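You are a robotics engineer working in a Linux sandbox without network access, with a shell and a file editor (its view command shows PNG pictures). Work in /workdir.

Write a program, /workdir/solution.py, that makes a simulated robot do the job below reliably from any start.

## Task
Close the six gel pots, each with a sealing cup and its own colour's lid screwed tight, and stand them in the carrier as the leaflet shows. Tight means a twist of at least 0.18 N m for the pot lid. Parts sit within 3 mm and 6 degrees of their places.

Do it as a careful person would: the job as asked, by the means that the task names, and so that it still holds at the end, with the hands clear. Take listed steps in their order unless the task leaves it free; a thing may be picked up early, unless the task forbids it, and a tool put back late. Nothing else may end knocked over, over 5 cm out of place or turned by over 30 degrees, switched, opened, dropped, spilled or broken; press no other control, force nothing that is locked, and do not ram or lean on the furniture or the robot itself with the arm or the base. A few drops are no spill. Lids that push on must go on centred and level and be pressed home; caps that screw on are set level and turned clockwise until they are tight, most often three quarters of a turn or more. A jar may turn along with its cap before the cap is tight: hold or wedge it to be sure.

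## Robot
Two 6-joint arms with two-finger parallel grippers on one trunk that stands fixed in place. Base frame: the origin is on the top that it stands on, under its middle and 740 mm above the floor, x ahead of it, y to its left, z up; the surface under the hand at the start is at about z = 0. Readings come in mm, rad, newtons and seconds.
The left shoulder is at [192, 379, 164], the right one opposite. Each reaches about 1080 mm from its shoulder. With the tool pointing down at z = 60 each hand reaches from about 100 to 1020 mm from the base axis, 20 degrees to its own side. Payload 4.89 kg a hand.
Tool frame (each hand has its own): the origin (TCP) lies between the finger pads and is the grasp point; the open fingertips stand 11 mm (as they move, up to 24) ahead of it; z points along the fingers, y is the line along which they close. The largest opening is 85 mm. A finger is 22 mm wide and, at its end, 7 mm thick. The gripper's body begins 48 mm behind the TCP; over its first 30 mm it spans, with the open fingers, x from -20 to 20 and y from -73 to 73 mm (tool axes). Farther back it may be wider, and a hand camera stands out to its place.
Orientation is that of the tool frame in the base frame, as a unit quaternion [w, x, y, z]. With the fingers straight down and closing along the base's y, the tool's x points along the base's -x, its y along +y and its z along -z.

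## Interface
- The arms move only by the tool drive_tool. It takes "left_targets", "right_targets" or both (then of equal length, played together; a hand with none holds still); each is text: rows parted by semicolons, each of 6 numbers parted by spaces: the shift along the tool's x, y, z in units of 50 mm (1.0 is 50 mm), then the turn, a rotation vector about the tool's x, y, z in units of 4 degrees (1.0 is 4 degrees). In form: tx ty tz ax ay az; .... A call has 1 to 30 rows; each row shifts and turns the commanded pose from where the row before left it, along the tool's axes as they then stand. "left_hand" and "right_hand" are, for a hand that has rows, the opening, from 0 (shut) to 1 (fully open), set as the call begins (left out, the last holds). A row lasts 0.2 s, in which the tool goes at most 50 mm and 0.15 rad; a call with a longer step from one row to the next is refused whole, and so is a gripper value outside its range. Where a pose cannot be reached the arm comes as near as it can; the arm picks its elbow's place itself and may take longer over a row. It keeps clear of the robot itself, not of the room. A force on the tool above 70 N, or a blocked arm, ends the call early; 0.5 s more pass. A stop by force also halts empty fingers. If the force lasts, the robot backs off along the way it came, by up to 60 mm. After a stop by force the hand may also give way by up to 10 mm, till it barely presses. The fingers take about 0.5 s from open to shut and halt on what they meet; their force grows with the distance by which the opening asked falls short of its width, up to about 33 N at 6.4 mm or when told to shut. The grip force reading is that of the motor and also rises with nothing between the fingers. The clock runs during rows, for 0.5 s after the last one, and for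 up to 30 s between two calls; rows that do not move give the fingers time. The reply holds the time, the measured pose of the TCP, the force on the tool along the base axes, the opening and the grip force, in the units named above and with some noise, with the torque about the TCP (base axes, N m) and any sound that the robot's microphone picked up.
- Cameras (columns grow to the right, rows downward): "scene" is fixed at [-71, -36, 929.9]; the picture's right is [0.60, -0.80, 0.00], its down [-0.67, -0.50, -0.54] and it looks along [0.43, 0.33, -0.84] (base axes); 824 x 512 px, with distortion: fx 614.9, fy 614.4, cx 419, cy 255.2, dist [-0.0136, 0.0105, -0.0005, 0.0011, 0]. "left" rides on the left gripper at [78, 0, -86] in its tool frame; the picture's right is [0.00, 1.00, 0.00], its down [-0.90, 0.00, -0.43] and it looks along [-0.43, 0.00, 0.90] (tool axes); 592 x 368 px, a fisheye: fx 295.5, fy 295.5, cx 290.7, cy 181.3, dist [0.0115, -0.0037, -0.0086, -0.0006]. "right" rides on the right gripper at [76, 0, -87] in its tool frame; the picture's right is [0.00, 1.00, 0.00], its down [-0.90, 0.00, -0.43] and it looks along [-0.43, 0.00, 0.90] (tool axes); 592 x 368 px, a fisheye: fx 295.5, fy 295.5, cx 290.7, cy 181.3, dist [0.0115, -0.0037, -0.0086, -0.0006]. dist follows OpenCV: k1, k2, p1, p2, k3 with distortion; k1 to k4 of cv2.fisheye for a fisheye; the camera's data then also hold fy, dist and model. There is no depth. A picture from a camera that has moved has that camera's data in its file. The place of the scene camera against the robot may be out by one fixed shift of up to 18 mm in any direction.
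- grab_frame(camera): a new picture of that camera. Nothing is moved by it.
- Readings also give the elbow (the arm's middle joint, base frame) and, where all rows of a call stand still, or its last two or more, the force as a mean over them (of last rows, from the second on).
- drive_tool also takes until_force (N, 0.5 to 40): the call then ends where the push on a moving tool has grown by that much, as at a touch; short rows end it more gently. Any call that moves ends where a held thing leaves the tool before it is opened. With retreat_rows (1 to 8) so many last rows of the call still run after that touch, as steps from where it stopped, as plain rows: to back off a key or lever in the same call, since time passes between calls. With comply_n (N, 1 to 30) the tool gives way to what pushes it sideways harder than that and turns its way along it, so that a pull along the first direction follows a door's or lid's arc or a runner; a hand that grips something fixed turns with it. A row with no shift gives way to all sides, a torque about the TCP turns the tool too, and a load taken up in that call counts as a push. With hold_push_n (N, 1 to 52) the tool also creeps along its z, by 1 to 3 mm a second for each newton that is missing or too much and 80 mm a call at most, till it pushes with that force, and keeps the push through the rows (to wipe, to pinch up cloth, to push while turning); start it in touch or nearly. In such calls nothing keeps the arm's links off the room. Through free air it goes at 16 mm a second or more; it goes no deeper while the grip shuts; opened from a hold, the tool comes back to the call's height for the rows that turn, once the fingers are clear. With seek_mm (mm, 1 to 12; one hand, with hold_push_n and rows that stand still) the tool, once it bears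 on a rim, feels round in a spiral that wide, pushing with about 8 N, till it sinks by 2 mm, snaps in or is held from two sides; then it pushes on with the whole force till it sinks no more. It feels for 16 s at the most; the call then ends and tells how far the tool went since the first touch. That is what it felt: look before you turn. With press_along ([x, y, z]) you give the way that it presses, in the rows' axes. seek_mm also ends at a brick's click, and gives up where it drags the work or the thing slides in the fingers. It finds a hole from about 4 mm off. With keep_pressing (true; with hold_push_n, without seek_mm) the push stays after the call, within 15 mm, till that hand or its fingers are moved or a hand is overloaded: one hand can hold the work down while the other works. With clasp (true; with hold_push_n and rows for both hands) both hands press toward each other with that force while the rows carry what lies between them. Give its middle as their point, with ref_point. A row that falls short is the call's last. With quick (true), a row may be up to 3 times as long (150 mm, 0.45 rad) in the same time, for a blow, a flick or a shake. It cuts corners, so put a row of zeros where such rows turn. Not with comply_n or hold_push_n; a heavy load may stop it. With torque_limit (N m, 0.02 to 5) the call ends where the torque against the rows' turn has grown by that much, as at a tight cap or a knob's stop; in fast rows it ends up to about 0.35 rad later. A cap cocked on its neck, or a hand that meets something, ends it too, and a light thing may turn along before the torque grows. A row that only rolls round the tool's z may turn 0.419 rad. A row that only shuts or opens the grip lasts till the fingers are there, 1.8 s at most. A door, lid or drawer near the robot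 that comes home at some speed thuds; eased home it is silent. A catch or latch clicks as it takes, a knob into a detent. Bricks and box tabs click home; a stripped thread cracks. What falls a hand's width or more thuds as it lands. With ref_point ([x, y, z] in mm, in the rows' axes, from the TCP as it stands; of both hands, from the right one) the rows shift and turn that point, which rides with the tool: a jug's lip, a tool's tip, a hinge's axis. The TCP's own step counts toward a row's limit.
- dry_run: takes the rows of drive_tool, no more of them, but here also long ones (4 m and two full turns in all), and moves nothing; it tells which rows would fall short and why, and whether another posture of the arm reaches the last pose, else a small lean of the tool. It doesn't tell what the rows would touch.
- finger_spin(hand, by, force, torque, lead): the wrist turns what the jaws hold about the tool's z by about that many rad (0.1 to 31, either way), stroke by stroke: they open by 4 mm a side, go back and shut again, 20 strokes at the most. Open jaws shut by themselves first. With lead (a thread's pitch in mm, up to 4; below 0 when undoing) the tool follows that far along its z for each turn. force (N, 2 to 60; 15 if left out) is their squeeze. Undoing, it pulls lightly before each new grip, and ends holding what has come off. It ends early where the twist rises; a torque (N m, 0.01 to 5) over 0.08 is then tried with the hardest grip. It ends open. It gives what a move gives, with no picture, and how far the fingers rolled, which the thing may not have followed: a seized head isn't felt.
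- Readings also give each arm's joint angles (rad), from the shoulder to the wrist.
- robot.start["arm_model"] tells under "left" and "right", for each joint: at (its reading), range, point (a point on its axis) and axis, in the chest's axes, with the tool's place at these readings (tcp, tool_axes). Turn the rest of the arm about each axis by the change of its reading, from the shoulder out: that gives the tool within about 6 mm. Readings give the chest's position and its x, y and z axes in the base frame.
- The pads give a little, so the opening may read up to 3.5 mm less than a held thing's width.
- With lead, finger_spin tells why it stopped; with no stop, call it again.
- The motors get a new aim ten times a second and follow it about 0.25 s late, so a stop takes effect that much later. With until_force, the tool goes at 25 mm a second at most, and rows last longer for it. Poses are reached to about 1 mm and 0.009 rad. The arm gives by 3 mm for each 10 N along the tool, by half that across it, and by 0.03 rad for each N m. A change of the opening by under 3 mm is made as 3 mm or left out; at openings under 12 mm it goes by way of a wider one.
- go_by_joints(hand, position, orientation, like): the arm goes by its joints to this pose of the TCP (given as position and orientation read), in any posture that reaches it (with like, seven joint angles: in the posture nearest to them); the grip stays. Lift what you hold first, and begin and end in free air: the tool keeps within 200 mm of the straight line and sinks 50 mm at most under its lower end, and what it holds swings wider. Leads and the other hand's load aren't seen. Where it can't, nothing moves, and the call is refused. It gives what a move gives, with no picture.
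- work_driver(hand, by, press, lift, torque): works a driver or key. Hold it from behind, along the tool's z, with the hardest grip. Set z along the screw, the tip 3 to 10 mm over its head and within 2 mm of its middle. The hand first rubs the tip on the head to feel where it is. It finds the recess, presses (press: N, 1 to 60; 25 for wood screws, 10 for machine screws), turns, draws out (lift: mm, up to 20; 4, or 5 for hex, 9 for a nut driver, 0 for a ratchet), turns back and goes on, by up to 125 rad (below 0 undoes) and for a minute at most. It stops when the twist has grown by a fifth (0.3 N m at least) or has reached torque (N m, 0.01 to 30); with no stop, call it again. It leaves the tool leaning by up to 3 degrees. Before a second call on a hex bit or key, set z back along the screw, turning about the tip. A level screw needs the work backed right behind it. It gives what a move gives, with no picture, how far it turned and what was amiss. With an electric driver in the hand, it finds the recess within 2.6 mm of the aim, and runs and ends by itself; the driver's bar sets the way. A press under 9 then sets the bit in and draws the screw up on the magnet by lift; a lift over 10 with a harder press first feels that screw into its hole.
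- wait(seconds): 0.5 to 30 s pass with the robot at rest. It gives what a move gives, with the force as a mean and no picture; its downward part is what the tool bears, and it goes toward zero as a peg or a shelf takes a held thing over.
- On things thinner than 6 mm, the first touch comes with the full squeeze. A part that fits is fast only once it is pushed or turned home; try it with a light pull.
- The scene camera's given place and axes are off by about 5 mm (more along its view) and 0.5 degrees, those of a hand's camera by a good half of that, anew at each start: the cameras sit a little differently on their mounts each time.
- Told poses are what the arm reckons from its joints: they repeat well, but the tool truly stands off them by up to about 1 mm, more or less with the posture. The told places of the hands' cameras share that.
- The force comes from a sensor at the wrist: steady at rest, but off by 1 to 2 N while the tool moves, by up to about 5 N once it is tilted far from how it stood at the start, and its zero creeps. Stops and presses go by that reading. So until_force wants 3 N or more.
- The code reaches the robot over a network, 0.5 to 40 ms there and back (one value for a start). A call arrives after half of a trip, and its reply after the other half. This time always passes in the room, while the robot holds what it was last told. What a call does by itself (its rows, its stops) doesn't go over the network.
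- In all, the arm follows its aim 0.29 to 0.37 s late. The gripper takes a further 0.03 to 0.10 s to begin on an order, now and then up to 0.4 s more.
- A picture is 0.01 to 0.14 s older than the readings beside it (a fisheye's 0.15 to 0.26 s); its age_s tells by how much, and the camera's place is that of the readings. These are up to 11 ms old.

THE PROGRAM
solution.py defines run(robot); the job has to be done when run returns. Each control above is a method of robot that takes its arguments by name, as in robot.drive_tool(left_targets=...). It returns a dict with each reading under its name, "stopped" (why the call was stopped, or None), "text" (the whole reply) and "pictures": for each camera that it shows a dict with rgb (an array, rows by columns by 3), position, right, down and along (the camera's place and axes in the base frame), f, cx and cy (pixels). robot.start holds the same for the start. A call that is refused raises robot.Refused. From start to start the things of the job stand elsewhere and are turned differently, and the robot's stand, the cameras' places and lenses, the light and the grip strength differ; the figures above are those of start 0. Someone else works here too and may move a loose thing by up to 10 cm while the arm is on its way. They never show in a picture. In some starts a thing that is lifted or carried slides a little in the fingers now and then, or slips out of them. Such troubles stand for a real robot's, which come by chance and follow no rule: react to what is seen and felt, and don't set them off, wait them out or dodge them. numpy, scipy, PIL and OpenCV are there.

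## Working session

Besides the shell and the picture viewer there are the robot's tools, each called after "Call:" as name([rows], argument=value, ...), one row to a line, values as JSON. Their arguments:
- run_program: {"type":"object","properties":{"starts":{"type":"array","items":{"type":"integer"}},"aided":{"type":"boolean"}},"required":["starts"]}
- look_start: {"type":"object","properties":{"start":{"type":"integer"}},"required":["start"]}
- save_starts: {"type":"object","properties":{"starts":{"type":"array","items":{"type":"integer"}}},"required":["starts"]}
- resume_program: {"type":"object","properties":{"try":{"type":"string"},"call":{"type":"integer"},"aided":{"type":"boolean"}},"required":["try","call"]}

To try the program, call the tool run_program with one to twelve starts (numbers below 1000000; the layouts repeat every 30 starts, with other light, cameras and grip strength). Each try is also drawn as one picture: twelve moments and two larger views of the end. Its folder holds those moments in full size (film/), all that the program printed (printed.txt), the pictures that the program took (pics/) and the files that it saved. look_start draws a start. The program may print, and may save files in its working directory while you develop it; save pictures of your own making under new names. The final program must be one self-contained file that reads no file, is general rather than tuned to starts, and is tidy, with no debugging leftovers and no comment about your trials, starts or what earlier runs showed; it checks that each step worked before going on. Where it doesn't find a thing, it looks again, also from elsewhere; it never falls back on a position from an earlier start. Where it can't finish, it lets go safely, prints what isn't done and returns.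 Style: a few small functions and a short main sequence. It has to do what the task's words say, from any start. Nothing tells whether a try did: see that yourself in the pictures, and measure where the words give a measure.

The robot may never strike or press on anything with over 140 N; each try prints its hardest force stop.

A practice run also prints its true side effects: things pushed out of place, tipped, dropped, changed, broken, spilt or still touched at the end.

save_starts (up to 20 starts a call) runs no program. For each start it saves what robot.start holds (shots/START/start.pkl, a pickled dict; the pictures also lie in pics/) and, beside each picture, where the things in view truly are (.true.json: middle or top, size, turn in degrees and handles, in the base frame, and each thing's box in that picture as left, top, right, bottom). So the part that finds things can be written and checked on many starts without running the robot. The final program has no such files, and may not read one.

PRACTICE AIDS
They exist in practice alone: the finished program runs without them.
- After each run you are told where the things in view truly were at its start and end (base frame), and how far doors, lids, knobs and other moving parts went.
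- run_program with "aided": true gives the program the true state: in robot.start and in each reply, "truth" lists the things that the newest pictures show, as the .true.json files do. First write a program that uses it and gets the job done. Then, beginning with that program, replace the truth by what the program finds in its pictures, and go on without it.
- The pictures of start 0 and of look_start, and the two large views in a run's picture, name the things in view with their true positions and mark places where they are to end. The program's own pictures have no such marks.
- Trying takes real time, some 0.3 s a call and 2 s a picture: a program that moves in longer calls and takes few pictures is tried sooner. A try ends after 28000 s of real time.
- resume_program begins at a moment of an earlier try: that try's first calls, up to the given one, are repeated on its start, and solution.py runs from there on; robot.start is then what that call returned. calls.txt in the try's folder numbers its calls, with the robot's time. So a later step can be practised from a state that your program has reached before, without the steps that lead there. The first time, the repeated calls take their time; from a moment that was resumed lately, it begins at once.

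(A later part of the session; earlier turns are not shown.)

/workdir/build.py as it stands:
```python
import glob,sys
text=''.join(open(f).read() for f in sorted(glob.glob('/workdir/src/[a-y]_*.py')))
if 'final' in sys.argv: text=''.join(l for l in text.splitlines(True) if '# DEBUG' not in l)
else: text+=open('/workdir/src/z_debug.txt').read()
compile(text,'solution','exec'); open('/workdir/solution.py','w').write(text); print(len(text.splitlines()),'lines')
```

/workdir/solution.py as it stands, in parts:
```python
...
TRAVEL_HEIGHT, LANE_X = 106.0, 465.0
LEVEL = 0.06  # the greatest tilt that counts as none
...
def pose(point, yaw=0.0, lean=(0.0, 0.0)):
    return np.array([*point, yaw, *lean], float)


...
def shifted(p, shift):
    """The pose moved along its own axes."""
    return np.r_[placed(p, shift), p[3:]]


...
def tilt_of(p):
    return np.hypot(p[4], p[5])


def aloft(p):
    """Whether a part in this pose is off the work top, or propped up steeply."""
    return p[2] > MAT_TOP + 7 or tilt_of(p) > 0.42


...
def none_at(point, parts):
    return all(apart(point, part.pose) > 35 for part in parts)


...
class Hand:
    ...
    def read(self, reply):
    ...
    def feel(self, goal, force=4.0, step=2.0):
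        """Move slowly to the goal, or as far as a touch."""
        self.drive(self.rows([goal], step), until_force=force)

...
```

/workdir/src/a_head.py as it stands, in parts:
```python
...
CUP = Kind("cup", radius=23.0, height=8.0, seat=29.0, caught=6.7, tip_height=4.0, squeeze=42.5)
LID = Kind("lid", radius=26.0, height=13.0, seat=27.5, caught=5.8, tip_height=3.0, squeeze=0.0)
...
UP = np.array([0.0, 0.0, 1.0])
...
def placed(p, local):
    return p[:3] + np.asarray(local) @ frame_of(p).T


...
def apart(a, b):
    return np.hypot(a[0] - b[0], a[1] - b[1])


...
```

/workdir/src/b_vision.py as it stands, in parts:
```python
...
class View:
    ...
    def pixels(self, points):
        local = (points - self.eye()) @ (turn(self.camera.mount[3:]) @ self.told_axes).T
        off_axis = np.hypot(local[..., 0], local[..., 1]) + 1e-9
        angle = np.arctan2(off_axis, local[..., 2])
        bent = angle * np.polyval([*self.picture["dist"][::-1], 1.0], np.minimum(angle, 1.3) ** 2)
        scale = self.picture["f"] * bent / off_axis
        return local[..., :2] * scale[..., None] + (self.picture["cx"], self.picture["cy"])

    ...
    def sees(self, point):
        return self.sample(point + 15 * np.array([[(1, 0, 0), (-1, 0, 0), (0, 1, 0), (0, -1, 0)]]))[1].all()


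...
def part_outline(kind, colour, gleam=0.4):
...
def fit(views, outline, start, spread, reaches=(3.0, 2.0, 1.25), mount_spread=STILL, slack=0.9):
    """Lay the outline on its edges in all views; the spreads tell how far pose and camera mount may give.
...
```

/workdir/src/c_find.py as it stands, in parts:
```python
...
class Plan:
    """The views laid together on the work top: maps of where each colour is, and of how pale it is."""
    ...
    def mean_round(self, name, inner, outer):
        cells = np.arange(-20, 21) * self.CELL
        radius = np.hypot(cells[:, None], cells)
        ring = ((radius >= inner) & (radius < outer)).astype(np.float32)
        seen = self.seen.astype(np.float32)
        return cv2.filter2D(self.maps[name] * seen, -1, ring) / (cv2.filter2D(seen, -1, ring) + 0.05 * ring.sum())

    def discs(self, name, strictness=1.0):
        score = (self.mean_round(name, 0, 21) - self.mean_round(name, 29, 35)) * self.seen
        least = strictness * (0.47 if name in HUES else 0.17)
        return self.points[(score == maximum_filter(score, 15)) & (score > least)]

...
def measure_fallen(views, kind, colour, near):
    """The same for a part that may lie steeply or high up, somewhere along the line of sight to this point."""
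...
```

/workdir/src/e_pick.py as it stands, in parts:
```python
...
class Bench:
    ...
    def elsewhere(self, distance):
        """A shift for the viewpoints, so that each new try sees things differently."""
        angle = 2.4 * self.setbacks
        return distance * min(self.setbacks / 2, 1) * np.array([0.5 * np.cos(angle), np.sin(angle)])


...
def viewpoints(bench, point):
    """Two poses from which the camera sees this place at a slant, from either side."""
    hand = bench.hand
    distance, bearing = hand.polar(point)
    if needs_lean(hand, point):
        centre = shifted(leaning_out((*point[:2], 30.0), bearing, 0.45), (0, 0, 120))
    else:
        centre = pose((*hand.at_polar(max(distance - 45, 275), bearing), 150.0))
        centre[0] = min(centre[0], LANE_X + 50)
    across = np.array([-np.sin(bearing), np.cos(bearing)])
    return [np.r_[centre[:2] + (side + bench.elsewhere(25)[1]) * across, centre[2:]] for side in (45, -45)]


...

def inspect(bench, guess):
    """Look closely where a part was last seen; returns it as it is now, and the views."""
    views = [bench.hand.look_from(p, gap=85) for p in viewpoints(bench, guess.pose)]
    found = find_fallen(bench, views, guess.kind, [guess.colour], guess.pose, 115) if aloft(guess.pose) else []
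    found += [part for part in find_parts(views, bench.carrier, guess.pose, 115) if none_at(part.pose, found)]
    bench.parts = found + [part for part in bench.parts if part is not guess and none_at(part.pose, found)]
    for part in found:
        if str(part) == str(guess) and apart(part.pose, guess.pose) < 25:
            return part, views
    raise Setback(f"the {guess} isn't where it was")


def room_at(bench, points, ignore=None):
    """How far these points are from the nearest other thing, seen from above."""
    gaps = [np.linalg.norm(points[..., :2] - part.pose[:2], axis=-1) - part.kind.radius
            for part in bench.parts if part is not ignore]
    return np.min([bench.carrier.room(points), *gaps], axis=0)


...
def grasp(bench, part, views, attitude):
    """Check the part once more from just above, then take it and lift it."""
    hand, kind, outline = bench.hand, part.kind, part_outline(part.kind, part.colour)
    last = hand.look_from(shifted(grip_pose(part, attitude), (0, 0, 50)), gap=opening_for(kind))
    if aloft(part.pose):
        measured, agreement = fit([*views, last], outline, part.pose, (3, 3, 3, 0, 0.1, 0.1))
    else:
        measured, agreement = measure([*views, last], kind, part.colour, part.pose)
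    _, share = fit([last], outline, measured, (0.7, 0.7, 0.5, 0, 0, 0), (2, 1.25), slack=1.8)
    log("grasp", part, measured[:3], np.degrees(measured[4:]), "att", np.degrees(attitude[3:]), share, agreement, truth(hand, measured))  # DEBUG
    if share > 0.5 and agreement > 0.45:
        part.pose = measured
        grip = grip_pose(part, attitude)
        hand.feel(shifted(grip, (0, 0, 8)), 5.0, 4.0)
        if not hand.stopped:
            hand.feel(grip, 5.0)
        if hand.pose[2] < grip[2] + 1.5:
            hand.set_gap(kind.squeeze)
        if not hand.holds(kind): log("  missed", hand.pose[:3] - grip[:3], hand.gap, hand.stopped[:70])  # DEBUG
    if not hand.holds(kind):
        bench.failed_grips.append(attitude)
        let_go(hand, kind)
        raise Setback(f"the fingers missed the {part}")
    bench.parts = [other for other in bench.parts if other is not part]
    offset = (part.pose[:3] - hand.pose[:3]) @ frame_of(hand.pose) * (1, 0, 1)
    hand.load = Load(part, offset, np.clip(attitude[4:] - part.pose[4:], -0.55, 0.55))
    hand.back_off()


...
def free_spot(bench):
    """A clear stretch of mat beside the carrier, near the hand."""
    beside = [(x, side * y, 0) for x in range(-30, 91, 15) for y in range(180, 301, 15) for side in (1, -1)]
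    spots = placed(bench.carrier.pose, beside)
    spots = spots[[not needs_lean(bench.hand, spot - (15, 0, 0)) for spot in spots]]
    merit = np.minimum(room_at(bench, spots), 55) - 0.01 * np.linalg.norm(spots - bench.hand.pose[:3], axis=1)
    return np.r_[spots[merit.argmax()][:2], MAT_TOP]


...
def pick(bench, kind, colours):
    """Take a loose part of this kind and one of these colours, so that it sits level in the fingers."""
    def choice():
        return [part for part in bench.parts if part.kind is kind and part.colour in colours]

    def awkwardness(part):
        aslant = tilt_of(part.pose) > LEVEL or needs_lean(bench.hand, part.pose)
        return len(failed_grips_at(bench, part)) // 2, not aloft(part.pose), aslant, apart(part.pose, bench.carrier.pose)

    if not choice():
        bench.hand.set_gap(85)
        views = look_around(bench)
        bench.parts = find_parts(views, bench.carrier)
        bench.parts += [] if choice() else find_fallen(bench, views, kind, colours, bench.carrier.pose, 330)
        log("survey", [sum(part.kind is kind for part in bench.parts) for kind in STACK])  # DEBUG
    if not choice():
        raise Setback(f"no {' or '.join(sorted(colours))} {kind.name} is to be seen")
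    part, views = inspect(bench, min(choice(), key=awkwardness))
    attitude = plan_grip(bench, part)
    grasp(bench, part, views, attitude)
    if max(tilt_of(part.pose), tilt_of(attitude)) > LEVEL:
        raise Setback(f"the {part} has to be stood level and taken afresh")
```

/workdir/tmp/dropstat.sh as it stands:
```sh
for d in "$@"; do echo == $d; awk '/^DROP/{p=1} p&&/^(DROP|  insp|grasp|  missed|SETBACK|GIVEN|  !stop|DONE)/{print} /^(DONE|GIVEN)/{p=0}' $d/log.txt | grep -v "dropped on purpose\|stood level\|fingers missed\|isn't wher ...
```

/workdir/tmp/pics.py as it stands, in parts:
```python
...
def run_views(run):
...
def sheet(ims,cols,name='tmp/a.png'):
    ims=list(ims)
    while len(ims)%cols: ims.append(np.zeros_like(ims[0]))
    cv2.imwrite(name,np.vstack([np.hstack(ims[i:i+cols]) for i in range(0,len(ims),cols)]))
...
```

```bash
cd /workdir && awk '/^DROP/{p=1} p' runs/027_start410/log.txt | head -34 | cut -c1-200; echo; awk '/^DROP cup \[356.8/{p=1} p' runs/027_start413/log.txt | head -24 | cut -c1-200; ls runs/027_start410 runs/027_start410/pics | head -20
```

```text
DROP white cup [361.6 187.2 106. ]
SETBACK dropped on purpose [361.4 188.4 106.4] 40.3
  insp white cup [361.4 189.3 80.4] found cup[368. 174. 21.] t44 | true [367.0, 172.0, 24.0] t45
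grasp white cup [367.7 174.2 21.2] [43.6 -0.7] att [90. 25.8 -0. ] 0.92 0.81 cup[367. 172. 24.]t45
SETBACK the white cup has to be stood level and taken afresh [367.4 136.1 81.3] 45.6
  set down white cup [0.7 1.2 0.5] 45.6
grasp white cup [372.7 481.2 8. ] [0. 0.] att [ 0. -0. 0.] 1.0 0.94 cup[372. 482. 12.]
  in hand [ 0.2 -0.2 0.1] 0.92 true cup[457. 300. 84.] [457.8 299.9 84.1] 45.6
  seen 1 lime 0 [416.8 300. ] -hole [ 0.7 -0.1] 1.0 pot[415. 300. 32.]
  lowered [0. 0. 3.5] [1.1 0.5 0.6] d): the force on the to
  cup touch [ 0.3 -0.3 3.6] 35.5
    pressed 20 [-0.9 -1. 21. ] [-0.2 0.5 1.5] 32.8
    pressed 33 [-0.2 -0.4 31.5] [ 0.2 0.5 -0.2] 32.8
  cup at [0.4 0.2 0.2] [-0.4 -0.1] 0.98 pot[416. 300. 32.] cup[416. 300. 47.]
  seen 2 lime 0 [417.1 300.1] -hole [1.1 0. ] 0.99 pot[416. 300. 32.] cup[416. 300. 47.]
DONE cup after 2
grasp white cup [292. 562.9 8. ] [0. 0.] att [ 0. -0. 0.] 1.0 0.97 cup[291. 563. 12.]
DROP white cup [381.1 309.2 106. ]
SETBACK dropped on purpose [380.7 309.7 105.6] 40.3
  insp white cup [380.2 310.7 79.1] found cup[381. 308. 48.] t13 | true [379.0, 309.0, 52.0] t12
grasp white cup [380.5 308.1 48.1] [ -4.2 -11.9] att [ -7.5 -1.6 -12.5] 0.99 0.99 cup[379. 309. 52.]t12
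SETBACK the white cup has to be stood level and taken afresh [364.3 310.4 116.9] 45.1
  set down white cup [1. 0.1 0.3] 45.1
grasp white cup [372.8 480.1 8. ] [0. 0.] att [ 0. -0. 0.] 1.0 0.9 cup[372. 480. 12.]
  in hand [-0.5 0. 0.9] 0.89 true cup[379. 300. 83.] [380.2 299.9 82.8] 44.0
  seen 1 lime 1 [338.2 299.8] -hole [ 0.1 -0.5] 1.0 pot[337. 300. 32.]
  lowered [ 0. -0.4 4.3] [ 0.5 0.5 -0.1] ): the force on the too
  cup touch [0.1 0.4 3.6] 35.5
    pressed 20 [ 0.7 -0.4 19.4] [0.3 0.7 1.6] 32.8
    pressed 33 [-0.4 -0.2 32.3] [ 0.5 1. -0.3] 32.8
  cup at [ 0.7 -0.8 0.4] [-0.2 0.7] 0.97 cup[338. 299. 47.] pot[337. 299. 32.]
  seen 2 lime 1 [339. 299.1] -hole [ 0.8 -1.1] 1.0 cup[338. 299. 47.] pot[337. 299. 32.]
DONE cup after 2
grasp white cup [210.8 55.8 8. ] [0. 0.] att [ 0. -0. 0.] 1.0 0.98 cup[210. 56. 12.]

runs/027_start410:
calls.txt
film
film.png
held.pkl
log.txt
pics
printed.txt
solution.py

runs/027_start410/pics:
000_left.json
000_left.png
000_right.json
000_right.png
000_scene.json
000_scene.png
007_left.json
007_left.png
009_left.json
```

```bash
cd /workdir && awk '/^DROP white cup \[340.4/{p=1} p' runs/027_start410/log.txt | head -24 | cut -c1-200; echo; awk '/^DROP white cup \[356.8/{p=1} p' runs/027_start413/log.txt | head -10 | cut -c1-200; head -3 runs/027_start410/calls.txt | cut -c1-200; cat runs/027_start410/pics/007_left.json | head -c 600
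```

```text
DROP white cup [340.4 109.7 106. ]
SETBACK dropped on purpose [340.4 110.4 106. ] 40.3
  insp white cup [340.3 109.2 79.6] found cup[346. 112. 18.] t30 | true [343.0, 112.0, 21.0] t32
grasp white cup [345.6 112.5 18.2] [ 4.5 -31.1] att [ 7.5 3.4 -25.6] 0.99 0.99 cup[343. 112. 21.]t32
SETBACK the white cup has to be stood level and taken afresh [310.2 107.5 79.1] 45.6
  set down white cup [-0.4 -0.3 12.4] 45.6
  insp white cup [338.8 119.8 20.4] found cup[342. 119. 17.] t27 | true [340.0, 120.0, 21.0] t29
grasp white cup [342.2 119.4 17.8] [ 1.5 -28.1] att [ 0. 0. -25.8] 1.0 0.96 cup[340. 120. 21.]t29
SETBACK the white cup has to be stood level and taken afresh [309.2 119.1 80.3] 45.1
  set down white cup [ 0.2 -0.1 12.9] 45.1
  insp white cup [339.7 120.1 20.9] found cup[342. 120. 18.] t29 | true [340.0, 121.0, 21.0] t29
grasp white cup [342.4 120.5 17.6] [ -1.9 -28.3] att [ 0. 0. -25.8] 1.0 0.99 cup[340. 121. 21.]t29
  missed [ 0.1 -0.6 0.4] 42.4 
SETBACK the fingers missed the white cup [309.2 120.7 79.8] 57.3
  insp white cup [342.4 120.5 17.6] found cup[342. 120. 17.] t28 | true [340.0, 120.0, 21.0] t29
grasp white cup [342.2 119.8 17.2] [ -2.7 -28. ] att [ -7.5 -3.4 -25.6] 1.0 1.0 cup[340. 120. 21.]t29
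SETBACK the white cup has to be stood level and taken afresh [309.6 124.6 80.3] 44.5
  set down white cup [-0.4 0.1 12.3] 44.0
  insp white cup [338.9 120.2 20.3] found cup[342. 120. 17.] t28 | true [339.0, 121.0, 20.0] t28
grasp white cup [341.9 120.4 17.1] [ -2.6 -27.7] att [ -7.5 -3.4 -25.6] 0.99 0.99 cup[339. 121. 20.]t28
SETBACK the white cup has to be stood level and taken afresh [309.5 125. 80.1] 44.0
  !stop stopped in row 7 (left hand): the held thing left the tool; the commanded pose is now the measured one [338.4 120.5 79.3] 42.4
SETBACK the white cup slipped out of the fingers [338.4 120.5 79.3] 42.4
  insp white cup [339.3 119.8 53.3] found | true [347.0, 100.0, 20.0] t158

DROP white cup [356.8 105.8 106. ]
SETBACK dropped on purpose [356.5 105.8 105.4] 40.3
  insp white cup [355.1 104.3 79.9] found cup[345. 100. 16.] t26 | true [344.0, 99.0, 20.0] t26
grasp white cup [345.1 100.3 16.7] [ 13.5 -22.1] att [ 30. 12.9 -22.3] 0.98 0.99 cup[344. 99. 20.]t26
  missed [-0.4 0.2 -0.3] 42.4 
SETBACK the fingers missed the white cup [317.9 85. 81.1] 57.3
  insp white cup [345.1 100.3 16.7] found cup[345. 100. 17.] t26 | true [344.0, 99.0, 20.0] t26
grasp white cup [345.4 100. 16.5] [ 16.1 -20.5] att [ 37.5 15.7 -20.5] 0.97 0.98 cup[344. 99. 20.]t26
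  missed [-1.2 -1.5 3.3] 57.3 stopped in row 4 (left hand): the force on the tool changed by as much
SETBACK the fingers missed the white cup [319.3 79.9 83.5] 57.3
1 6.9 s drive_tool
2 7.8 s drive_tool
3 9.3 s drive_tool
{"position": [354.5, 638.6, 366.6], "right": [0.0, 1.0, -0.0], "down": [0.9023, -0.0001, 0.4311], "along": [0.4311, 0.0, -0.9023], "f": 295.5, "cx": 290.7, "cy": 181.3, "fy": 295.5, "dist": [0.0115, -0.0037, -0.0086, -0.0006], "model": "fisheye", "age_s": 0.192}
```

```bash
cd /workdir && python - <<'E'
def sub(f,a,b,n=1):
    s=open(f).read(); assert s.count(a)==n,(f,a,s.count(a)); open(f,'w').write(s.replace(a,b))
E='src/e_pick.py'
sub(E,'''    """Two poses from which the camera sees this place at a slant, from either side."""''',
'''    """Poses from which the camera sees a part at a slant from either side and, if it is aloft, from above."""''')
sub(E,'''    return [np.r_[centre[:2] + (side + bench.elsewhere(25)[1]) * across, centre[2:]] for side in (45, -45)]
''','''    poses = [np.r_[centre[:2] + (side + bench.elsewhere(25)[1]) * across, centre[2:]] for side in (45, -45)]
    return poses + [pose((min(point[0] + 80, LANE_X + 55), point[1], 150.0))] * bool(aloft(point))
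''')
sub(E,'''    bench.parts = found + [part for part in bench.parts if part is not guess and none_at(part.pose, found)]
''','''    bench.parts = found + [part for part in bench.parts if part is not guess and not outdated(part, found)]
''')
sub(E,'''def inspect(bench, guess):''','''def outdated(part, found):
    """Whether a new find takes this part's place, rather than lying on it."""
    return not none_at(part.pose, [new for new in found if aloft(part.pose) or not aloft(new.pose)])


def inspect(bench, guess):''')
sub(E,'''            hand.feel(grip, 5.0)
''','''            hand.feel(shifted(grip, (0, 0, -3 * aloft(part.pose))), 5.0)  # deeper where the part may rock
''')
sub(E,'''    if max(tilt_of(part.pose), tilt_of(attitude)) > LEVEL:''','''    if aloft(part.pose) or max(tilt_of(part.pose), tilt_of(attitude)) > LEVEL:''')
sub(E,'''    merit = np.minimum(room_at(bench, spots), 55) - 0.01 * np.linalg.norm(spots - bench.hand.pose[:3], axis=1)
''','''    way = np.linalg.norm(spots[:, :2] - bench.hand.pose[:2] - bench.elsewhere(90), axis=1)
    merit = np.minimum(room_at(bench, spots), 55) - 0.01 * way
''')
E
python build.py && cat tmp/harness.txt >> solution.py && python -c "import solution"
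```

```text
1085 lines
```

Call:
run_program(starts=[402,405,408,411,414,417], aided=true)

```text
start 402: the program ran to its end; ended at 1673 s after 798 calls; force stops 0; side effects: none; picture: runs/028_start402/film.png
truly, at the start (base frame, mm): peach gel pot middle [492.0, 531.0, 26.0], turned 169.0 degrees; sealing cup middle [256.0, 525.0, 12.0], turned 38.0 degrees; peach gel pot middle [375.0, 550.0, 26.0], turned -90.0 degrees; sealing cup middle [222.0, 141.0, 12.0], turned -88.0 degrees; lime gel pot middle [568.0, 624.0, 18.0], turned -62.0 degrees; sealing cup middle [229.0, 613.0, 12.0], turned 15.0 degrees; lime gel pot middle [375.0, 480.0, 26.0], turned -115.0 degrees; sealing cup middle [305.0, 115.0, 12.0], turned -11.0 degrees; plum gel pot middle [462.0, 658.0, 26.0], turned -113.0 degrees; sealing cup middle [298.0, 597.0, 12.0], turned -90.0 degrees; plum gel pot middle [375.0, 620.0, 26.0], turned -65.0 degrees; sealing cup middle [208.0, 35.0, 12.0], turned -85.0 degrees; pot lid middle [450.0, 50.0, 15.0], turned -90.0 degrees; pot lid middle [294.0, -83.0, 11.0], turned -34.0 degrees; pot lid middle [485.0, 128.0, 15.0], turned 51.0 degrees; pot lid middle [375.0, 50.0, 15.0], turned -90.0 degrees
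truly, at the end (base frame, mm): peach gel pot middle [337.0, 379.0, 32.0], turned 165.0 degrees; sealing cup middle [466.0, 365.0, 22.0], turned 59.0 degrees; peach gel pot middle [416.0, 378.0, 32.0], turned -46.0 degrees; lime gel pot middle [338.0, 301.0, 32.0], turned -63.0 degrees; lime gel pot middle [416.0, 300.0, 32.0], turned -66.0 degrees; sealing cup middle [381.0, 164.0, 21.0], turned 9.0 degrees; plum gel pot middle [336.0, 223.0, 32.0], turned -114.0 degrees; sealing cup middle [385.0, 345.0, 32.0], turned -92.0 degrees; plum gel pot middle [415.0, 222.0, 32.0], turned -63.0 degrees; sealing cup middle [339.0, 302.0, 47.0], turned -85.0 degrees; pot lid middle [450.0, 50.0, 15.0], turned -90.0 degrees; pot lid middle [294.0, -83.0, 11.0], turned -34.0 degrees; pot lid middle [416.0, 300.0, 48.0], turned -43.0 degrees; pot lid middle [367.0, 209.0, 48.0], turned -92.0 degrees; pot lid middle [500.0, -28.0, 15.0], turned 28.0 degrees; pot lid middle [415.0, 222.0, 48.0], turned -155.0 degrees

start 405: the program ran to its end; ended at 2257 s after 1166 calls; force stops 0; side effects: none; picture: runs/028_start405/film.png
truly, at the start (base frame, mm): peach gel pot middle [450.0, 480.0, 26.0], turned -115.0 degrees; sealing cup middle [298.0, 465.0, 12.0], turned -90.0 degrees; peach gel pot middle [375.0, 550.0, 26.0], turned -90.0 degrees; sealing cup middle [229.0, 5.0, 12.0], turned 31.0 degrees; lime gel pot middle [462.0, 653.0, 26.0], turned 108.0 degrees; sealing cup middle [300.0, 581.0, 12.0], turned -105.0 degrees; lime gel pot middle [375.0, 480.0, 26.0], turned -115.0 degrees; sealing cup middle [198.0, 143.0, 11.0], turned 99.0 degrees; plum gel pot middle [492.0, 565.0, 26.0], turned -71.0 degrees; sealing cup middle [218.0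, 534.0, 12.0], turned -76.0 degrees; plum gel pot middle [375.0, 620.0, 26.0], turned -65.0 degrees; sealing cup middle [298.0, 3.0, 12.0], turned -90.0 degrees; pot lid middle [501.0, 24.0, 15.0], turned -63.0 degrees; pot lid middle [375.0, -20.0, 15.0], turned -90.0 degrees; pot lid middle [450.0, 120.0, 15.0], turned -90.0 degrees; pot lid middle [302.0, -82.0, 11.0], turned 67.0 degrees
truly, at the end (base frame, mm): peach gel pot middle [416.0, 379.0, 32.0], turned -114.0 degrees; sealing cup middle [382.0, 257.0, 28.0], turned -47.0 degrees; peach gel pot middle [338.0, 379.0, 32.0], turned -47.0 degrees; sealing cup middle [417.0, 223.0, 47.0], turned 29.0 degrees; lime gel pot middle [338.0, 302.0, 32.0], turned 113.0 degrees; lime gel pot middle [417.0, 302.0, 32.0], turned -61.0 degrees; plum gel pot middle [417.0, 223.0, 32.0], turned -68.0 degrees; sealing cup middle [338.0, 224.0, 47.0], turned -72.0 degrees; plum gel pot middle [338.0, 224.0, 32.0], turned -65.0 degrees; pot lid middle [416.0, 379.0, 48.0], turned -158.0 degrees; pot lid middle [375.0, -20.0, 15.0], turned -90.0 degrees; pot lid middle [417.0, 302.0, 48.0], turned -174.0 degrees; pot lid middle [338.0, 302.0, 48.0], turned -53.0 degrees; pot lid middle [481.0, 185.0, 27.0], turned -35.0 degrees; pot lid middle [460.0, 196.0, 26.0], turned -87.0 degrees; pot carrier middle [370.0, 302.0, 16.0], turned -90.0 degrees

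start 408: the program ran to its end; ended at 1626 s after 851 calls; force stops 0; side effects: none; picture: runs/028_start408/film.png
truly, at the start (base frame, mm): peach gel pot middle [459.0, 537.0, 26.0], turned -116.0 degrees; sealing cup middle [298.0, 465.0, 12.0], turned -90.0 degrees; peach gel pot middle [375.0, 550.0, 26.0], turned -90.0 degrees; sealing cup middle [274.0, 52.0, 12.0], turned 133.0 degrees; lime gel pot middle [538.0, 712.0, 18.0], turned -2.0 degrees; sealing cup middle [212.0, 559.0, 12.0], turned 105.0 degrees; lime gel pot middle [375.0, 480.0, 26.0], turned -115.0 degrees; sealing cup middle [275.0, -62.0, 12.0], turned -79.0 degrees; plum gel pot middle [598.0, 586.0, 18.0], turned -169.0 degrees; sealing cup middle [231.0, 487.0, 12.0], turned 120.0 degrees; plum gel pot middle [375.0, 620.0, 26.0], turned -65.0 degrees; sealing cup middle [212.0, 182.0, 12.0], turned 114.0 degrees; pot lid middle [450.0, 50.0, 15.0], turned -90.0 degrees; pot lid middle [375.0, -20.0, 15.0], turned -90.0 degrees; pot lid middle [450.0, 120.0, 15.0], turned -90.0 degrees; pot lid middle [375.0, 50.0, 15.0], turned -90.0 degrees
truly, at the end (base frame, mm): peach gel pot middle [335.0, 379.0, 32.0], turned -116.0 degrees; sealing cup middle [336.0, 301.0, 47.0], turned -90.0 degrees; peach gel pot middle [414.0, 380.0, 32.0], turned -45.0 degrees; lime gel pot middle [336.0, 301.0, 32.0], turned -2.0 degrees; sealing cup middle [387.0, 261.0, 28.0], turned 104.0 degrees; lime gel pot middle [414.0, 301.0, 32.0], turned -69.0 degrees; sealing cup middle [336.0, 223.0, 47.0], turned -77.0 degrees; plum gel pot middle [336.0, 223.0, 32.0], turned -169.0 degrees; plum gel pot middle [414.0, 222.0, 32.0], turned -63.0 degrees; sealing cup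 middle [292.0, 161.0, 21.0], turned 167.0 degrees; pot lid middle [450.0, 50.0, 15.0], turned -90.0 degrees; pot lid middle [375.0, -20.0, 15.0], turned -90.0 degrees; pot lid middle [414.0, 301.0, 48.0], turned -139.0 degrees; pot lid middle [350.0, 168.0, 26.0], turned -44.0 degrees; pot lid middle [414.0, 222.0, 48.0], turned -165.0 degrees; pot lid middle [508.0, 212.0, 15.0], turned -129.0 degrees

start 411: the program ran to its end; ended at 1684 s after 956 calls; force stops 0; side effects: none; picture: runs/028_start411/film.png
truly, at the start (base frame, mm): peach gel pot middle [450.0, 480.0, 26.0], turned -115.0 degrees; sealing cup middle [225.0, 463.0, 12.0], turned -20.0 degrees; peach gel pot middle [375.0, 550.0, 26.0], turned -90.0 degrees; sealing cup middle [239.0, -65.0, 11.0], turned -158.0 degrees; lime gel pot middle [495.0, 682.0, 22.0], turned -10.0 degrees; sealing cup middle [298.0, 531.0, 12.0], turned -90.0 degrees; lime gel pot middle [375.0, 480.0, 26.0], turned -115.0 degrees; sealing cup middle [237.0, 103.0, 12.0], turned -135.0 degrees; plum gel pot middle [587.0, 613.0, 18.0], turned -29.0 degrees; sealing cup middle [241.0, 603.0, 12.0], turned -59.0 degrees; plum gel pot middle [365.0, 675.0, 23.0], turned -114.0 degrees; sealing cup middle [217.0, 10.0, 12.0], turned 71.0 degrees; pot lid middle [450.0, 50.0, 15.0], turned -90.0 degrees; pot lid middle [375.0, -20.0, 15.0], turned -90.0 degrees; pot lid middle [450.0, 120.0, 15.0], turned -90.0 degrees; pot lid middle [375.0, 50.0, 15.0], turned -90.0 degrees
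truly, at the end (base frame, mm): peach gel pot middle [414.0, 380.0, 32.0], turned -117.0 degrees; sealing cup middle [337.0, 301.0, 47.0], turned -40.0 degrees; peach gel pot middle [336.0, 379.0, 32.0], turned -90.0 degrees; lime gel pot middle [336.0, 301.0, 32.0], turned -8.0 degrees; lime gel pot middle [415.0, 302.0, 32.0], turned -58.0 degrees; sealing cup middle [494.0, 293.0, 12.0], turned -49.0 degrees; plum gel pot middle [414.0, 224.0, 32.0], turned -28.0 degrees; plum gel pot middle [336.0, 224.0, 32.0], turned -104.0 degrees; pot lid middle [414.0, 380.0, 48.0], turned 176.0 degrees; pot lid middle [375.0, -20.0, 15.0], turned -90.0 degrees; pot lid middle [511.0, 202.0, 15.0], turned -140.0 degrees; pot lid middle [415.0, 302.0, 48.0], turned -127.0 degrees; pot lid middle [414.0, 224.0, 48.0], turned -44.0 degrees; pot lid middle [336.0, 224.0, 48.0], turned 161.0 degrees; pot carrier middle [369.0, 301.0, 16.0], turned -90.0 degrees; body gel board middle [360.0, 300.0, 4.0], turned -90.0 degrees

start 414: the program ran to its end; ended at 1815 s after 1060 calls; force stops 0; side effects: none; picture: runs/028_start414/film.png
truly, at the start (base frame, mm): peach gel pot middle [486.0, 475.0, 26.0], turned 124.0 degrees; sealing cup middle [228.0, 477.0, 12.0], turned -104.0 degrees; peach gel pot middle [375.0, 550.0, 26.0], turned -90.0 degrees; sealing cup middle [298.0, 135.0, 12.0], turned -90.0 degrees; lime gel pot middle [465.0, 737.0, 18.0], turned -32.0 degrees; sealing cup middle [298.0, 531.0, 12.0], turned -90.0 degrees; lime gel pot middle [375.0, 480.0, 26.0], turned -115.0 degrees; sealing cup middle [231.0, 119.0, 12.0], turned 157.0 degrees; plum gel pot middle [450.0, 550.0, 26.0], turned -90.0 degrees; sealing cup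 middle [281.0, 667.0, 10.0], turned 35.0 degrees; plum gel pot middle [375.0, 620.0, 26.0], turned -65.0 degrees; sealing cup middle [198.0, -4.0, 12.0], turned -1.0 degrees; pot lid middle [475.0, 26.0, 15.0], turned 38.0 degrees; pot lid middle [275.0, -78.0, 11.0], turned -124.0 degrees; pot lid middle [475.0, 133.0, 15.0], turned 8.0 degrees; pot lid middle [375.0, 50.0, 15.0], turned -90.0 degrees
truly, at the end (base frame, mm): peach gel pot middle [416.0, 379.0, 32.0], turned 128.0 degrees; peach gel pot middle [338.0, 380.0, 32.0], turned -45.0 degrees; lime gel pot middle [338.0, 301.0, 32.0], turned -33.0 degrees; lime gel pot middle [415.0, 302.0, 32.0], turned -68.0 degrees; sealing cup middle [338.0, 301.0, 47.0], turned 158.0 degrees; plum gel pot middle [416.0, 223.0, 32.0], turned -87.0 degrees; sealing cup middle [338.0, 380.0, 47.0], turned 96.0 degrees; plum gel pot middle [337.0, 223.0, 32.0], turned -68.0 degrees; pot lid middle [416.0, 379.0, 48.0], turned -51.0 degrees; pot lid middle [369.0, 325.0, 46.0], turned -149.0 degrees; pot lid middle [415.0, 302.0, 48.0], turned -85.0 degrees; pot lid middle [362.0, 105.0, 15.0], turned -28.0 degrees; pot lid middle [337.0, 223.0, 48.0], turned -50.0 degrees; pot lid middle [416.0, 223.0, 48.0], turned 106.0 degrees; pot carrier middle [369.0, 301.0, 16.0], turned -90.0 degrees; body gel board middle [360.0, 300.0, 4.0], turned -90.0 degrees

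start 417: the program ran to its end; ended at 1827 s after 1041 calls; force stops 0; side effects: none; picture: runs/028_start417/film.png
truly, at the start (base frame, mm): peach gel pot middle [496.0, 482.0, 26.0], turned -2.0 degrees; sealing cup middle [282.0, 674.0, 9.0], turned 86.0 degrees; peach gel pot middle [375.0, 550.0, 26.0], turned -90.0 degrees; sealing cup middle [204.0, -20.0, 12.0], turned 178.0 degrees; lime gel pot middle [496.0, 633.0, 26.0], turned -149.0 degrees; sealing cup middle [252.0, 609.0, 12.0], turned 82.0 degrees; lime gel pot middle [375.0, 480.0, 26.0], turned -115.0 degrees; sealing cup middle [233.0, 166.0, 12.0], turned -6.0 degrees; plum gel pot middle [450.0, 550.0, 26.0], turned -90.0 degrees; sealing cup middle [220.0, 476.0, 12.0], turned 114.0 degrees; plum gel pot middle [355.0, 672.0, 23.0], turned 165.0 degrees; sealing cup middle [212.0, 52.0, 12.0], turned -153.0 degrees; pot lid middle [450.0, 50.0, 15.0], turned -90.0 degrees; pot lid middle [306.0, -79.0, 11.0], turned 8.0 degrees; pot lid middle [450.0, 120.0, 15.0], turned -90.0 degrees; pot lid middle [366.0, 6.0, 15.0], turned 47.0 degrees
truly, at the end (base frame, mm): peach gel pot middle [336.0, 379.0, 32.0], turned 13.0 degrees; peach gel pot middle [416.0, 378.0, 32.0], turned -93.0 degrees; sealing cup middle [337.0, 302.0, 47.0], turned 177.0 degrees; lime gel pot middle [336.0, 301.0, 32.0], turned -150.0 degrees; sealing cup middle [375.0, 351.0, 28.0], turned 55.0 degrees; plum gel pot middle [414.0, 221.0, 32.0], turned -85.0 degrees; plum gel pot middle [336.0, 221.0, 32.0], turned 173.0 degrees; pot lid middle [416.0, 378.0, 48.0], turned 173.0 degrees; pot lid middle [306.0, -79.0, 11.0], turned 8.0 degrees; pot lid middle [414.0, 299.0,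 48.0], turned -143.0 degrees; pot lid middle [396.0, 270.0, 47.0], turned 7.0 degrees; pot lid middle [336.0, 221.0, 48.0], turned 24.0 degrees; pot lid middle [414.0, 221.0, 48.0], turned -176.0 degrees; pot carrier middle [368.0, 300.0, 16.0], turned -90.0 degrees; body gel board middle [360.0, 300.0, 4.0], turned -90.0 degrees; leaflet middle [636.0, 310.0, 133.0], turned -91.0 degrees
```

```bash
cd /workdir; bash tmp/dropstat.sh runs/028_*; grep -c "^DROP" runs/028_*/log.txt | tr '\n' ' '; grep -c "^GIVEN" runs/028_*/log.txt | tr '\n' ' '
```

```text
== runs/028_start402
DROP cup [393.1 192.3 106. ] found | true [387, 184, 28] t0
DROP cup [387.1 345.4 106. ] found | true [386, 347, 36] t26
DROP lime lid [398.1 216.7 106. ] found | true [367, 209, 48] t132
      grasp lime lid [463. 479.6 8. ] [0. 0.] att [ 0. -0. 0.] 1 0.84 lid[462. 480. 15.]
      GIVEN UP lid
fine 3
== runs/028_start405
DROP cup [414.3 426.8 106. ] found | true [418, 431, 23] t37
DROP cup [379.5 230.3 106. ] found cup[379. 255. 24.] t0 | true [379, 255, 28] t0
      grasp cup [378.6 255.1 24.2] [0.1 0.3] att [ 0. -0. 0.] 1 0.87 cup[379. 255. 28.]
        missed [ 0.5 -0.4 19.7] 57.3 stopped in row 10 (left hand)
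      grasp cup [377.9 255.5 24.2] [0.2 0.4] att [-90. 0. 0.] 1 0.72 cup[379. 255. 28.]
        missed [ 0.7 0.5 19.1] 57.3 stopped in row 11 (left hand):
DROP plum lid [448.9 203.5 106. ] found | true
DROP plum lid [462.5 201.4 106. ] found | true
      grasp lime lid [354.3 120.6 8. ] [0. 0.] att [ 0. -0. 0.] 1 0.94 lid[355. 121. 15.]
      GIVEN UP lid
fine 5
== runs/028_start408
DROP cup [323.8 203.2 106. ] found | true [305, 172, 25] t143
DROP cup [396.1 269.5 106. ] found | true [337, 301, 47] t1 [401, 265, 41] t48
DROP lime lid [396.5 202.4 106. ] found | true [350, 169, 26] t152
fine 3
== runs/028_start411
DROP cup [449.3 287.4 106. ] found | true [494, 293, 12] t180
DROP lime lid [461.9 216.1 106. ] found | true [511, 202, 15] t180
DROP plum lid [442.7 201.4 106. ] found | true [511, 203, 15] t180
fine 6
== runs/028_start414
DROP lime lid [397.1 201.1 106. ] found | true [362, 105, 15] t180
DROP peach lid [401.8 309.4 106. ] found | true [369, 325, 46] t139
      grasp plum lid [430.2 118.2 8. ] [0. 0.] att [ 0. -0. 0.] 0.95 0.96 
      GIVEN UP lid
fine 9
== runs/028_start417
DROP cup [382.7 379.5 106. ] found | true [379, 367, 41] t48
DROP lime lid [382.8 286.3 106. ] found | true [397, 270, 47] t47
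fine 7
runs/028_start402/log.txt:6 runs/028_start405/log.txt:9 runs/028_start408/log.txt:6 runs/028_start411/log.txt:9 runs/028_start414/log.txt:11 runs/028_start417/log.txt:9 runs/028_start402/log.txt:4 runs/028_start405/log.txt:3 runs/028_start408/log.txt:4 runs/028_start411/log.txt:2 runs/028_start414/log.txt:2 runs/028_start417/log.txt:2 
```

```bash
cd /workdir && cat tmp/pics.py; grep -n -A12 "^DROP white cup \[393.1" runs/028_start402/log.txt | cut -c1-180; grep -n -A6 "^DROP white cup \[414.3" runs/028_start405/log.txt | cut -c1-180
```

```text
import sys,glob,pickle,json,os
sys.path.insert(0,'/workdir')
from solution import *
np.set_printoptions(precision=2,suppress=True,linewidth=200)
def run_views(run):
    R=pickle.load(open(f'runs/{run}/held.pkl','rb')); r=R[len(R)//2]
    cam=Camera(); cam.mount=r['mount'].copy(); cam.gains=r['gains']
    pic=r['pic']; A0=np.array([pic[n] for n in ('right','down','along')],float); T0=tool_axes(r['pose'])
    loc=(np.array(pic['position'])-r['pose'][:3])@T0; rel=A0@T0
    out={}
    for f in sorted(glob.glob(f'runs/{run}/pics/*_left.json'),key=lambda f:int(os.path.basename(f).split('_')[0])):
        if 'true' in f: continue
        j=json.load(open(f)); j['rgb']=cv2.imread(f[:-4]+'png')[...,::-1].copy(); j['position']=np.array(j['position'])
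        A=np.array([j[n] for n in ('right','down','along')],float); T=np.linalg.inv(A)@rel
        T=Rotation.from_matrix(T).as_matrix(); lean=lean_to(-T[:,2]); up=turn([*lean,0]).T@T@FINGERS_DOWN
        p=pose(j['position']-T@loc,np.arctan2(up[1,0],up[0,0]),lean)
        v=View(cam,j,p,85 if p[2]>120 else 60); v.pose=p; out[int(os.path.basename(f).split('_')[0])]=v
    return cam,out
def overlay(view,p,outline,size=116,zoom=2.25):
    c=view.pixels(placed(p,outline[:,:3])); m=c.mean(0); ok=in_window(view,outline,p)
    im=cv2.getRectSubPix(view.picture['rgb'],(size,size),(float(m[0]),float(m[1])))
    im=cv2.resize(im,None,fx=zoom,fy=zoom,interpolation=cv2.INTER_CUBIC)[...,::-1].copy()
    for u in ((c-m+size/2)*zoom-.5)[ok]: cv2.circle(im,(int(round(u[0])),int(round(u[1]))),0,(255,0,0),2)
    return im
def sheet(ims,cols,name='tmp/a.png'):
    ims=list(ims)
    while len(ims)%cols: ims.append(np.zeros_like(ims[0]))
    cv2.imwrite(name,np.vstack([np.hstack(ims[i:i+cols]) for i in range(0,len(ims),cols)]))
def near(V,xy,r=130,zmax=200):
    return ' '.join('%d:%s'%(k,np.round(v.pose[:3]).astype(int).tolist()) for k,v in V.items() if apart(v.pose,xy)<r and v.pose[2]<zmax).replace(', ',',')
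if __name__=='__main__':
    cam,V=run_views(sys.argv[1]); print(near(V,(float(sys.argv[2]),float(sys.argv[3]))))
43:DROP white cup [393.1 192.3 106. ]
44-SETBACK dropped on purpose [392.6 192.3 106.8] 39.6
45-  insp white cup [391.9 192.9 81. ] found | true [387.0, 184.0, 28.0] t0
46-SETBACK the white cup isn't where it was [471.8 192.1 150.1] 85.1
47-grasp white cup [222.5 140.8 8. ] [0. 0.] att [ 0. -0. 0.] 1.0 0.98 cup[222. 141. 12.]
48-  in hand [ 1.2 0.4 -0.2] 0.94 true cup[457. 300. 85.] [458. 300.1 84.9] 45.5
49-  seen 1 lime 0 [416.4 301.2] -hole [0.2 0.8] 0.97 pot[415. 301. 32.]
50-  lowered [-0.1 -0.2 3.1] [-0.4 0. 0.9] ): the force on the too
51-  cup touch [0.1 0.2 3.3] 35.6
52-    pressed 20 [ 0. -0.6 20. ] [-0.1 -0.2 -0.1] 32.0
53-    pressed 33 [-1.2 -1.1 33.8] [ 0. 0.1 -0.4] 32.8
54-  cup at [-0.5 0.7 0.2] [-0.3 -0.1] 0.99 cup[415. 302. 47.] pot[415. 301. 32.]
55-  seen 2 lime 0 [416. 301.9] -hole [-0.2 1.2] 1.0 cup[415. 302. 47.] pot[415. 301. 32.]
45:DROP white cup [414.3 426.8 106. ]
46-SETBACK dropped on purpose [414.7 426.9 106.2] 40.6
47-  insp white cup [416.8 426. 79.5] found | true [418.0, 431.0, 23.0] t37
48-SETBACK the white cup isn't where it was [496.7 426.4 149.4] 85.0
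49-grasp white cup [300.1 580.2 8. ] [0. 0.] att [ 0. -0. 0.] 1.0 0.96 cup[300. 581. 12.]
50-  in hand [ 0.1 -0.3 1. ] 0.95 true cup[456. 301. 86.]t1 [456. 300.5 85. ] 44.1
51-  seen 1 lime 0 [413.5 301.1] -hole [0.9 0.1] 1.0 pot[413. 301. 32.]
```

```bash
cd /workdir && cat > tmp/replay.py <<'E'
import sys
sys.path.insert(0,'/workdir/tmp')
from pics import *
def triple(V,at):
    ks=list(V)
    for i,k in enumerate(ks):
        if apart(V[k].pose,(min(at[0]+80,520),at[1]))<4 and abs(V[k].pose[2]-150)<3: return [V[j] for j in ks[i-2:i+1]]
CASES=[('028_start402',(391.9,192.9),(387,184,28),CUP,'white'),('028_start402',(387,345),(386,347,36),CUP,'white'),('028_start405',(416.8,426),(418,431,23),CUP,'white'),('028_start408',(396,269.5),(401,265,41),CUP,'white'),('028_start417',(382.7,379.5),(379,367,41),CUP,'white'),('028_start417',(382.8,286.3),(397,270,47),LID,'lime')]
if __name__=='__main__':
    ims=[]
    for run,at,c,K,col in CASES:
        cam,V=run_views(run); vs=triple(V,at); c=np.array(c,float)
        print(run,c,[v.pose[:3].round().tolist() for v in vs])
        for name,views in (('3',vs),('2',vs[:2]),('top',vs[2:])):
            plan=Plan(views,18.); score=(plan.mean_round(col,0,21)-plan.mean_round(col,29,35))*plan.seen
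            pts=[p for p in plan.discs(col,0.1) if apart(p,c)<40]
            for pt in pts:
                sc=float(score[np.linalg.norm(plan.points-pt,axis=-1)<.1][0]); vv=[v for v in vs if v.sees(pt)]
                p,sh=measure_fallen(vv,K,col,pt)
                print('  ',name,pt[:2],round(sc,2),len(vv),round(sh,2),placed(p,UP*K.height/2).round(),round(np.degrees(tilt_of(p))))
        for v in vs:
            m=v.pixels(c); ims.append(cv2.resize(cv2.getRectSubPix(v.picture['rgb'],(130,130),(float(m[0]),float(m[1]))),None,fx=1.4,fy=1.4)[...,::-1])
    sheet(ims,6)
E
OMP_NUM_THREADS=2 python tmp/replay.py
```

```text
028_start402 [387. 184.  28.] [[385.0, 262.0, 149.0], [335.0, 189.0, 151.0], [472.0, 192.0, 150.0]]
   3 [390. 180.] 0.57 3 0.62 [388. 184.  28.] 0
   2 [396. 178.] 0.58 3 0.64 [388. 184.  28.] 0
   top [384. 182.] 0.69 3 0.63 [388. 184.  28.] 0
028_start402 [386. 347.  36.] [[354.0, 408.0, 149.0], [334.0, 320.0, 150.0], [467.0, 345.0, 150.0]]
   3 [392. 344.] 0.52 3 0.57 [387. 346.  35.] 25
   2 [398. 342.] 0.63 3 0.58 [387. 346.  35.] 25
   top [382. 346.] 0.69 3 0.57 [387. 346.  35.] 25
028_start405 [418. 431.  23.] [[371.0, 445.0, 151.0], [373.0, 355.0, 150.0], [497.0, 427.0, 149.0]]
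   3 [420. 440.] 0.31 3 0.72 [418. 431.  23.] 37
   2 [424. 440.] 0.3 3 0.72 [418. 431.  23.] 37
   top [414. 436.] 0.52 3 0.73 [418. 431.  23.] 37
028_start408 [401. 265.  41.] [[366.0, 307.0, 149.0], [330.0, 225.0, 150.0], [479.0, 271.0, 151.0]]
   top [372. 262.] 0.17 2 0.28 [364. 274.  43.] 48
028_start417 [379. 367.  41.] [[346.0, 436.0, 150.0], [334.0, 348.0, 149.0], [465.0, 378.0, 150.0]]
   3 [344. 376.] 0.27 2 0.52 [335. 379.  33.] 3
   3 [380. 364.] 0.3 3 0.65 [379. 368.  40.] 47
   2 [344. 376.] 0.32 2 0.52 [335. 379.  33.] 3
   2 [394. 362.] 0.4 3 0.66 [378. 368.  40.] 47
   top [376. 364.] 0.48 3 0.66 [379. 368.  40.] 47
028_start417 [397. 270.  47.] [[363.0, 351.0, 149.0], [327.0, 268.0, 150.0], [463.0, 284.0, 150.0]]
   3 [406. 264.] 0.55 3 0.66 [396. 271.  48.] 49
   2 [408. 264.] 0.54 3 0.66 [397. 271.  47.] 48
   top [398. 268.] 0.55 3 0.67 [397. 271.  47.] 48
```

View /workdir/tmp/a.png

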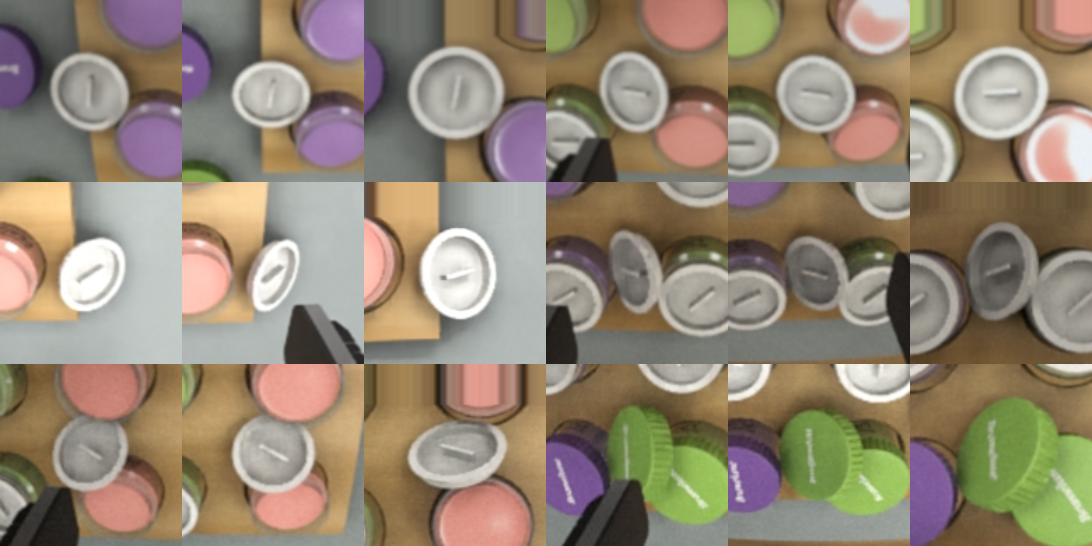

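```bash
cd /workdir && cat > tmp/replay2.py <<'E'
import sys
sys.path.insert(0,'/workdir/tmp')
from replay import *
for run,at,c,K,col in CASES:
    cam,V=run_views(run); vs=triple(V,at); c=np.array(c,float); o=part_outline(K,col)
    p,sh=measure_fallen(vs,K,col,np.r_[c[:2],c[2]])
    print(run,c,round(sh,2),'px',[v.pixels(c).round().tolist() for v in vs])
    for v in vs:
        q,s=fit([v],o,p,(3,3,0,0,0,0)); _,s0=fit([v],o,p,(1e-3,0,0,0,0,0),(1.25,))
        print('     own shift',(q-p)[:2],round(s,2),'as is',round(s0,2),'age',v.picture['age_s'])
    for pair in ((0,1),(0,2),(1,2)):
        q,s=fit([vs[i] for i in pair],o,p,(5,5,5,0,.2,.2)); print('     pair',pair,placed(q,UP*K.height/2)-c,round(s,2))
E
OMP_NUM_THREADS=2 python tmp/replay2.py
```

```text
028_start402 [387. 184.  28.] 0.63 px [[197.0, 158.0], [290.0, 212.0], [283.0, 40.0]]
     own shift [-0.85 -0.23] 0.96 as is 0.62 age 0.212
     own shift [ 0.7 -1.1] 1.0 as is 0.43 age 0.206
     own shift [0.27 0.58] 0.98 as is 0.82 age 0.198
     pair (0, 1) [ 0.34 -0.48 -0.04] 0.71
     pair (0, 2) [ 0.72  0.35 -0.91] 0.8
     pair (1, 2) [1.   0.37 0.24] 0.7
028_start402 [386. 347.  36.] 0.57 px [[219.0, 195.0], [329.0, 217.0], [298.0, 45.0]]
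     own shift [-0.8  -0.32] 0.98 as is 0.69 age 0.217
     own shift [ 0.51 -0.69] 1.0 as is 0.66 age 0.221
     own shift [0.12 1.14] 1.0 as is 0.34 age 0.213
     pair (0, 1) [ 1.34 -1.17 -0.54] 0.89
     pair (0, 2) [ 1.27  0.25 -0.33] 0.67
     pair (1, 2) [ 1.54  0.16 -0.35] 0.66
028_start405 [418. 431.  23.] 0.72 px [[275.0, 199.0], [383.0, 197.0], [297.0, 40.0]]
     own shift [-0.16 -0.73] 0.74 as is 0.64 age 0.216
     own shift [ 0.46 -0.36] 0.86 as is 0.78 age 0.203
     own shift [-0.15  0.66] 0.9 as is 0.71 age 0.201
     pair (0, 1) [ 0.16 -0.63  0.35] 0.78
     pair (0, 2) [ 0.3   0.34 -0.2 ] 0.69
     pair (1, 2) [ 0.48  0.47 -0.75] 0.78
028_start408 [401. 265.  41.] 0.61 px [[238.0, 204.0], [343.0, 242.0], [282.0, 47.0]]
     own shift [-0.41 -0.47] 0.65 as is 0.55 age 0.167
     own shift [ 0.48 -0.38] 0.6 as is 0.57 age 0.178
     own shift [-0.08  0.77] 0.56 as is 0.54 age 0.181
     pair (0, 1) [-0.75 -0.81 -0.28] 0.68
     pair (0, 2) [-0.55  0.05 -0.78] 0.63
     pair (1, 2) [-0.34 -0.03 -0.47] 0.6
028_start417 [379. 367.  41.] 0.65 px [[201.0, 198.0], [313.0, 211.0], [270.0, 37.0]]
     own shift [-0.48 -0.23] 0.77 as is 0.7 age 0.227
     own shift [ 0.35 -0.29] 0.78 as is 0.78 age 0.202
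     own shift [0.19 0.78] 0.75 as is 0.41 age 0.222
     pair (0, 1) [-0.91  0.39 -0.33] 0.77
     pair (0, 2) [-0.84  1.09 -1.63] 0.6
     pair (1, 2) [-0.23  1.1  -1.38] 0.65
028_start417 [397. 270.  47.] 0.67 px [[185.0, 203.0], [291.0, 240.0], [265.0, 65.0]]
     own shift [-0.76 -0.19] 0.7 as is 0.63 age 0.218
     own shift [ 0.09 -0.41] 0.79 as is 0.74 age 0.227
     own shift [0.16 0.77] 0.75 as is 0.51 age 0.204
     pair (0, 1) [-1.01  0.36  0.78] 0.74
     pair (0, 2) [-0.61  1.25  0.46] 0.67
     pair (1, 2) [-0.38  1.02  0.42] 0.66
```

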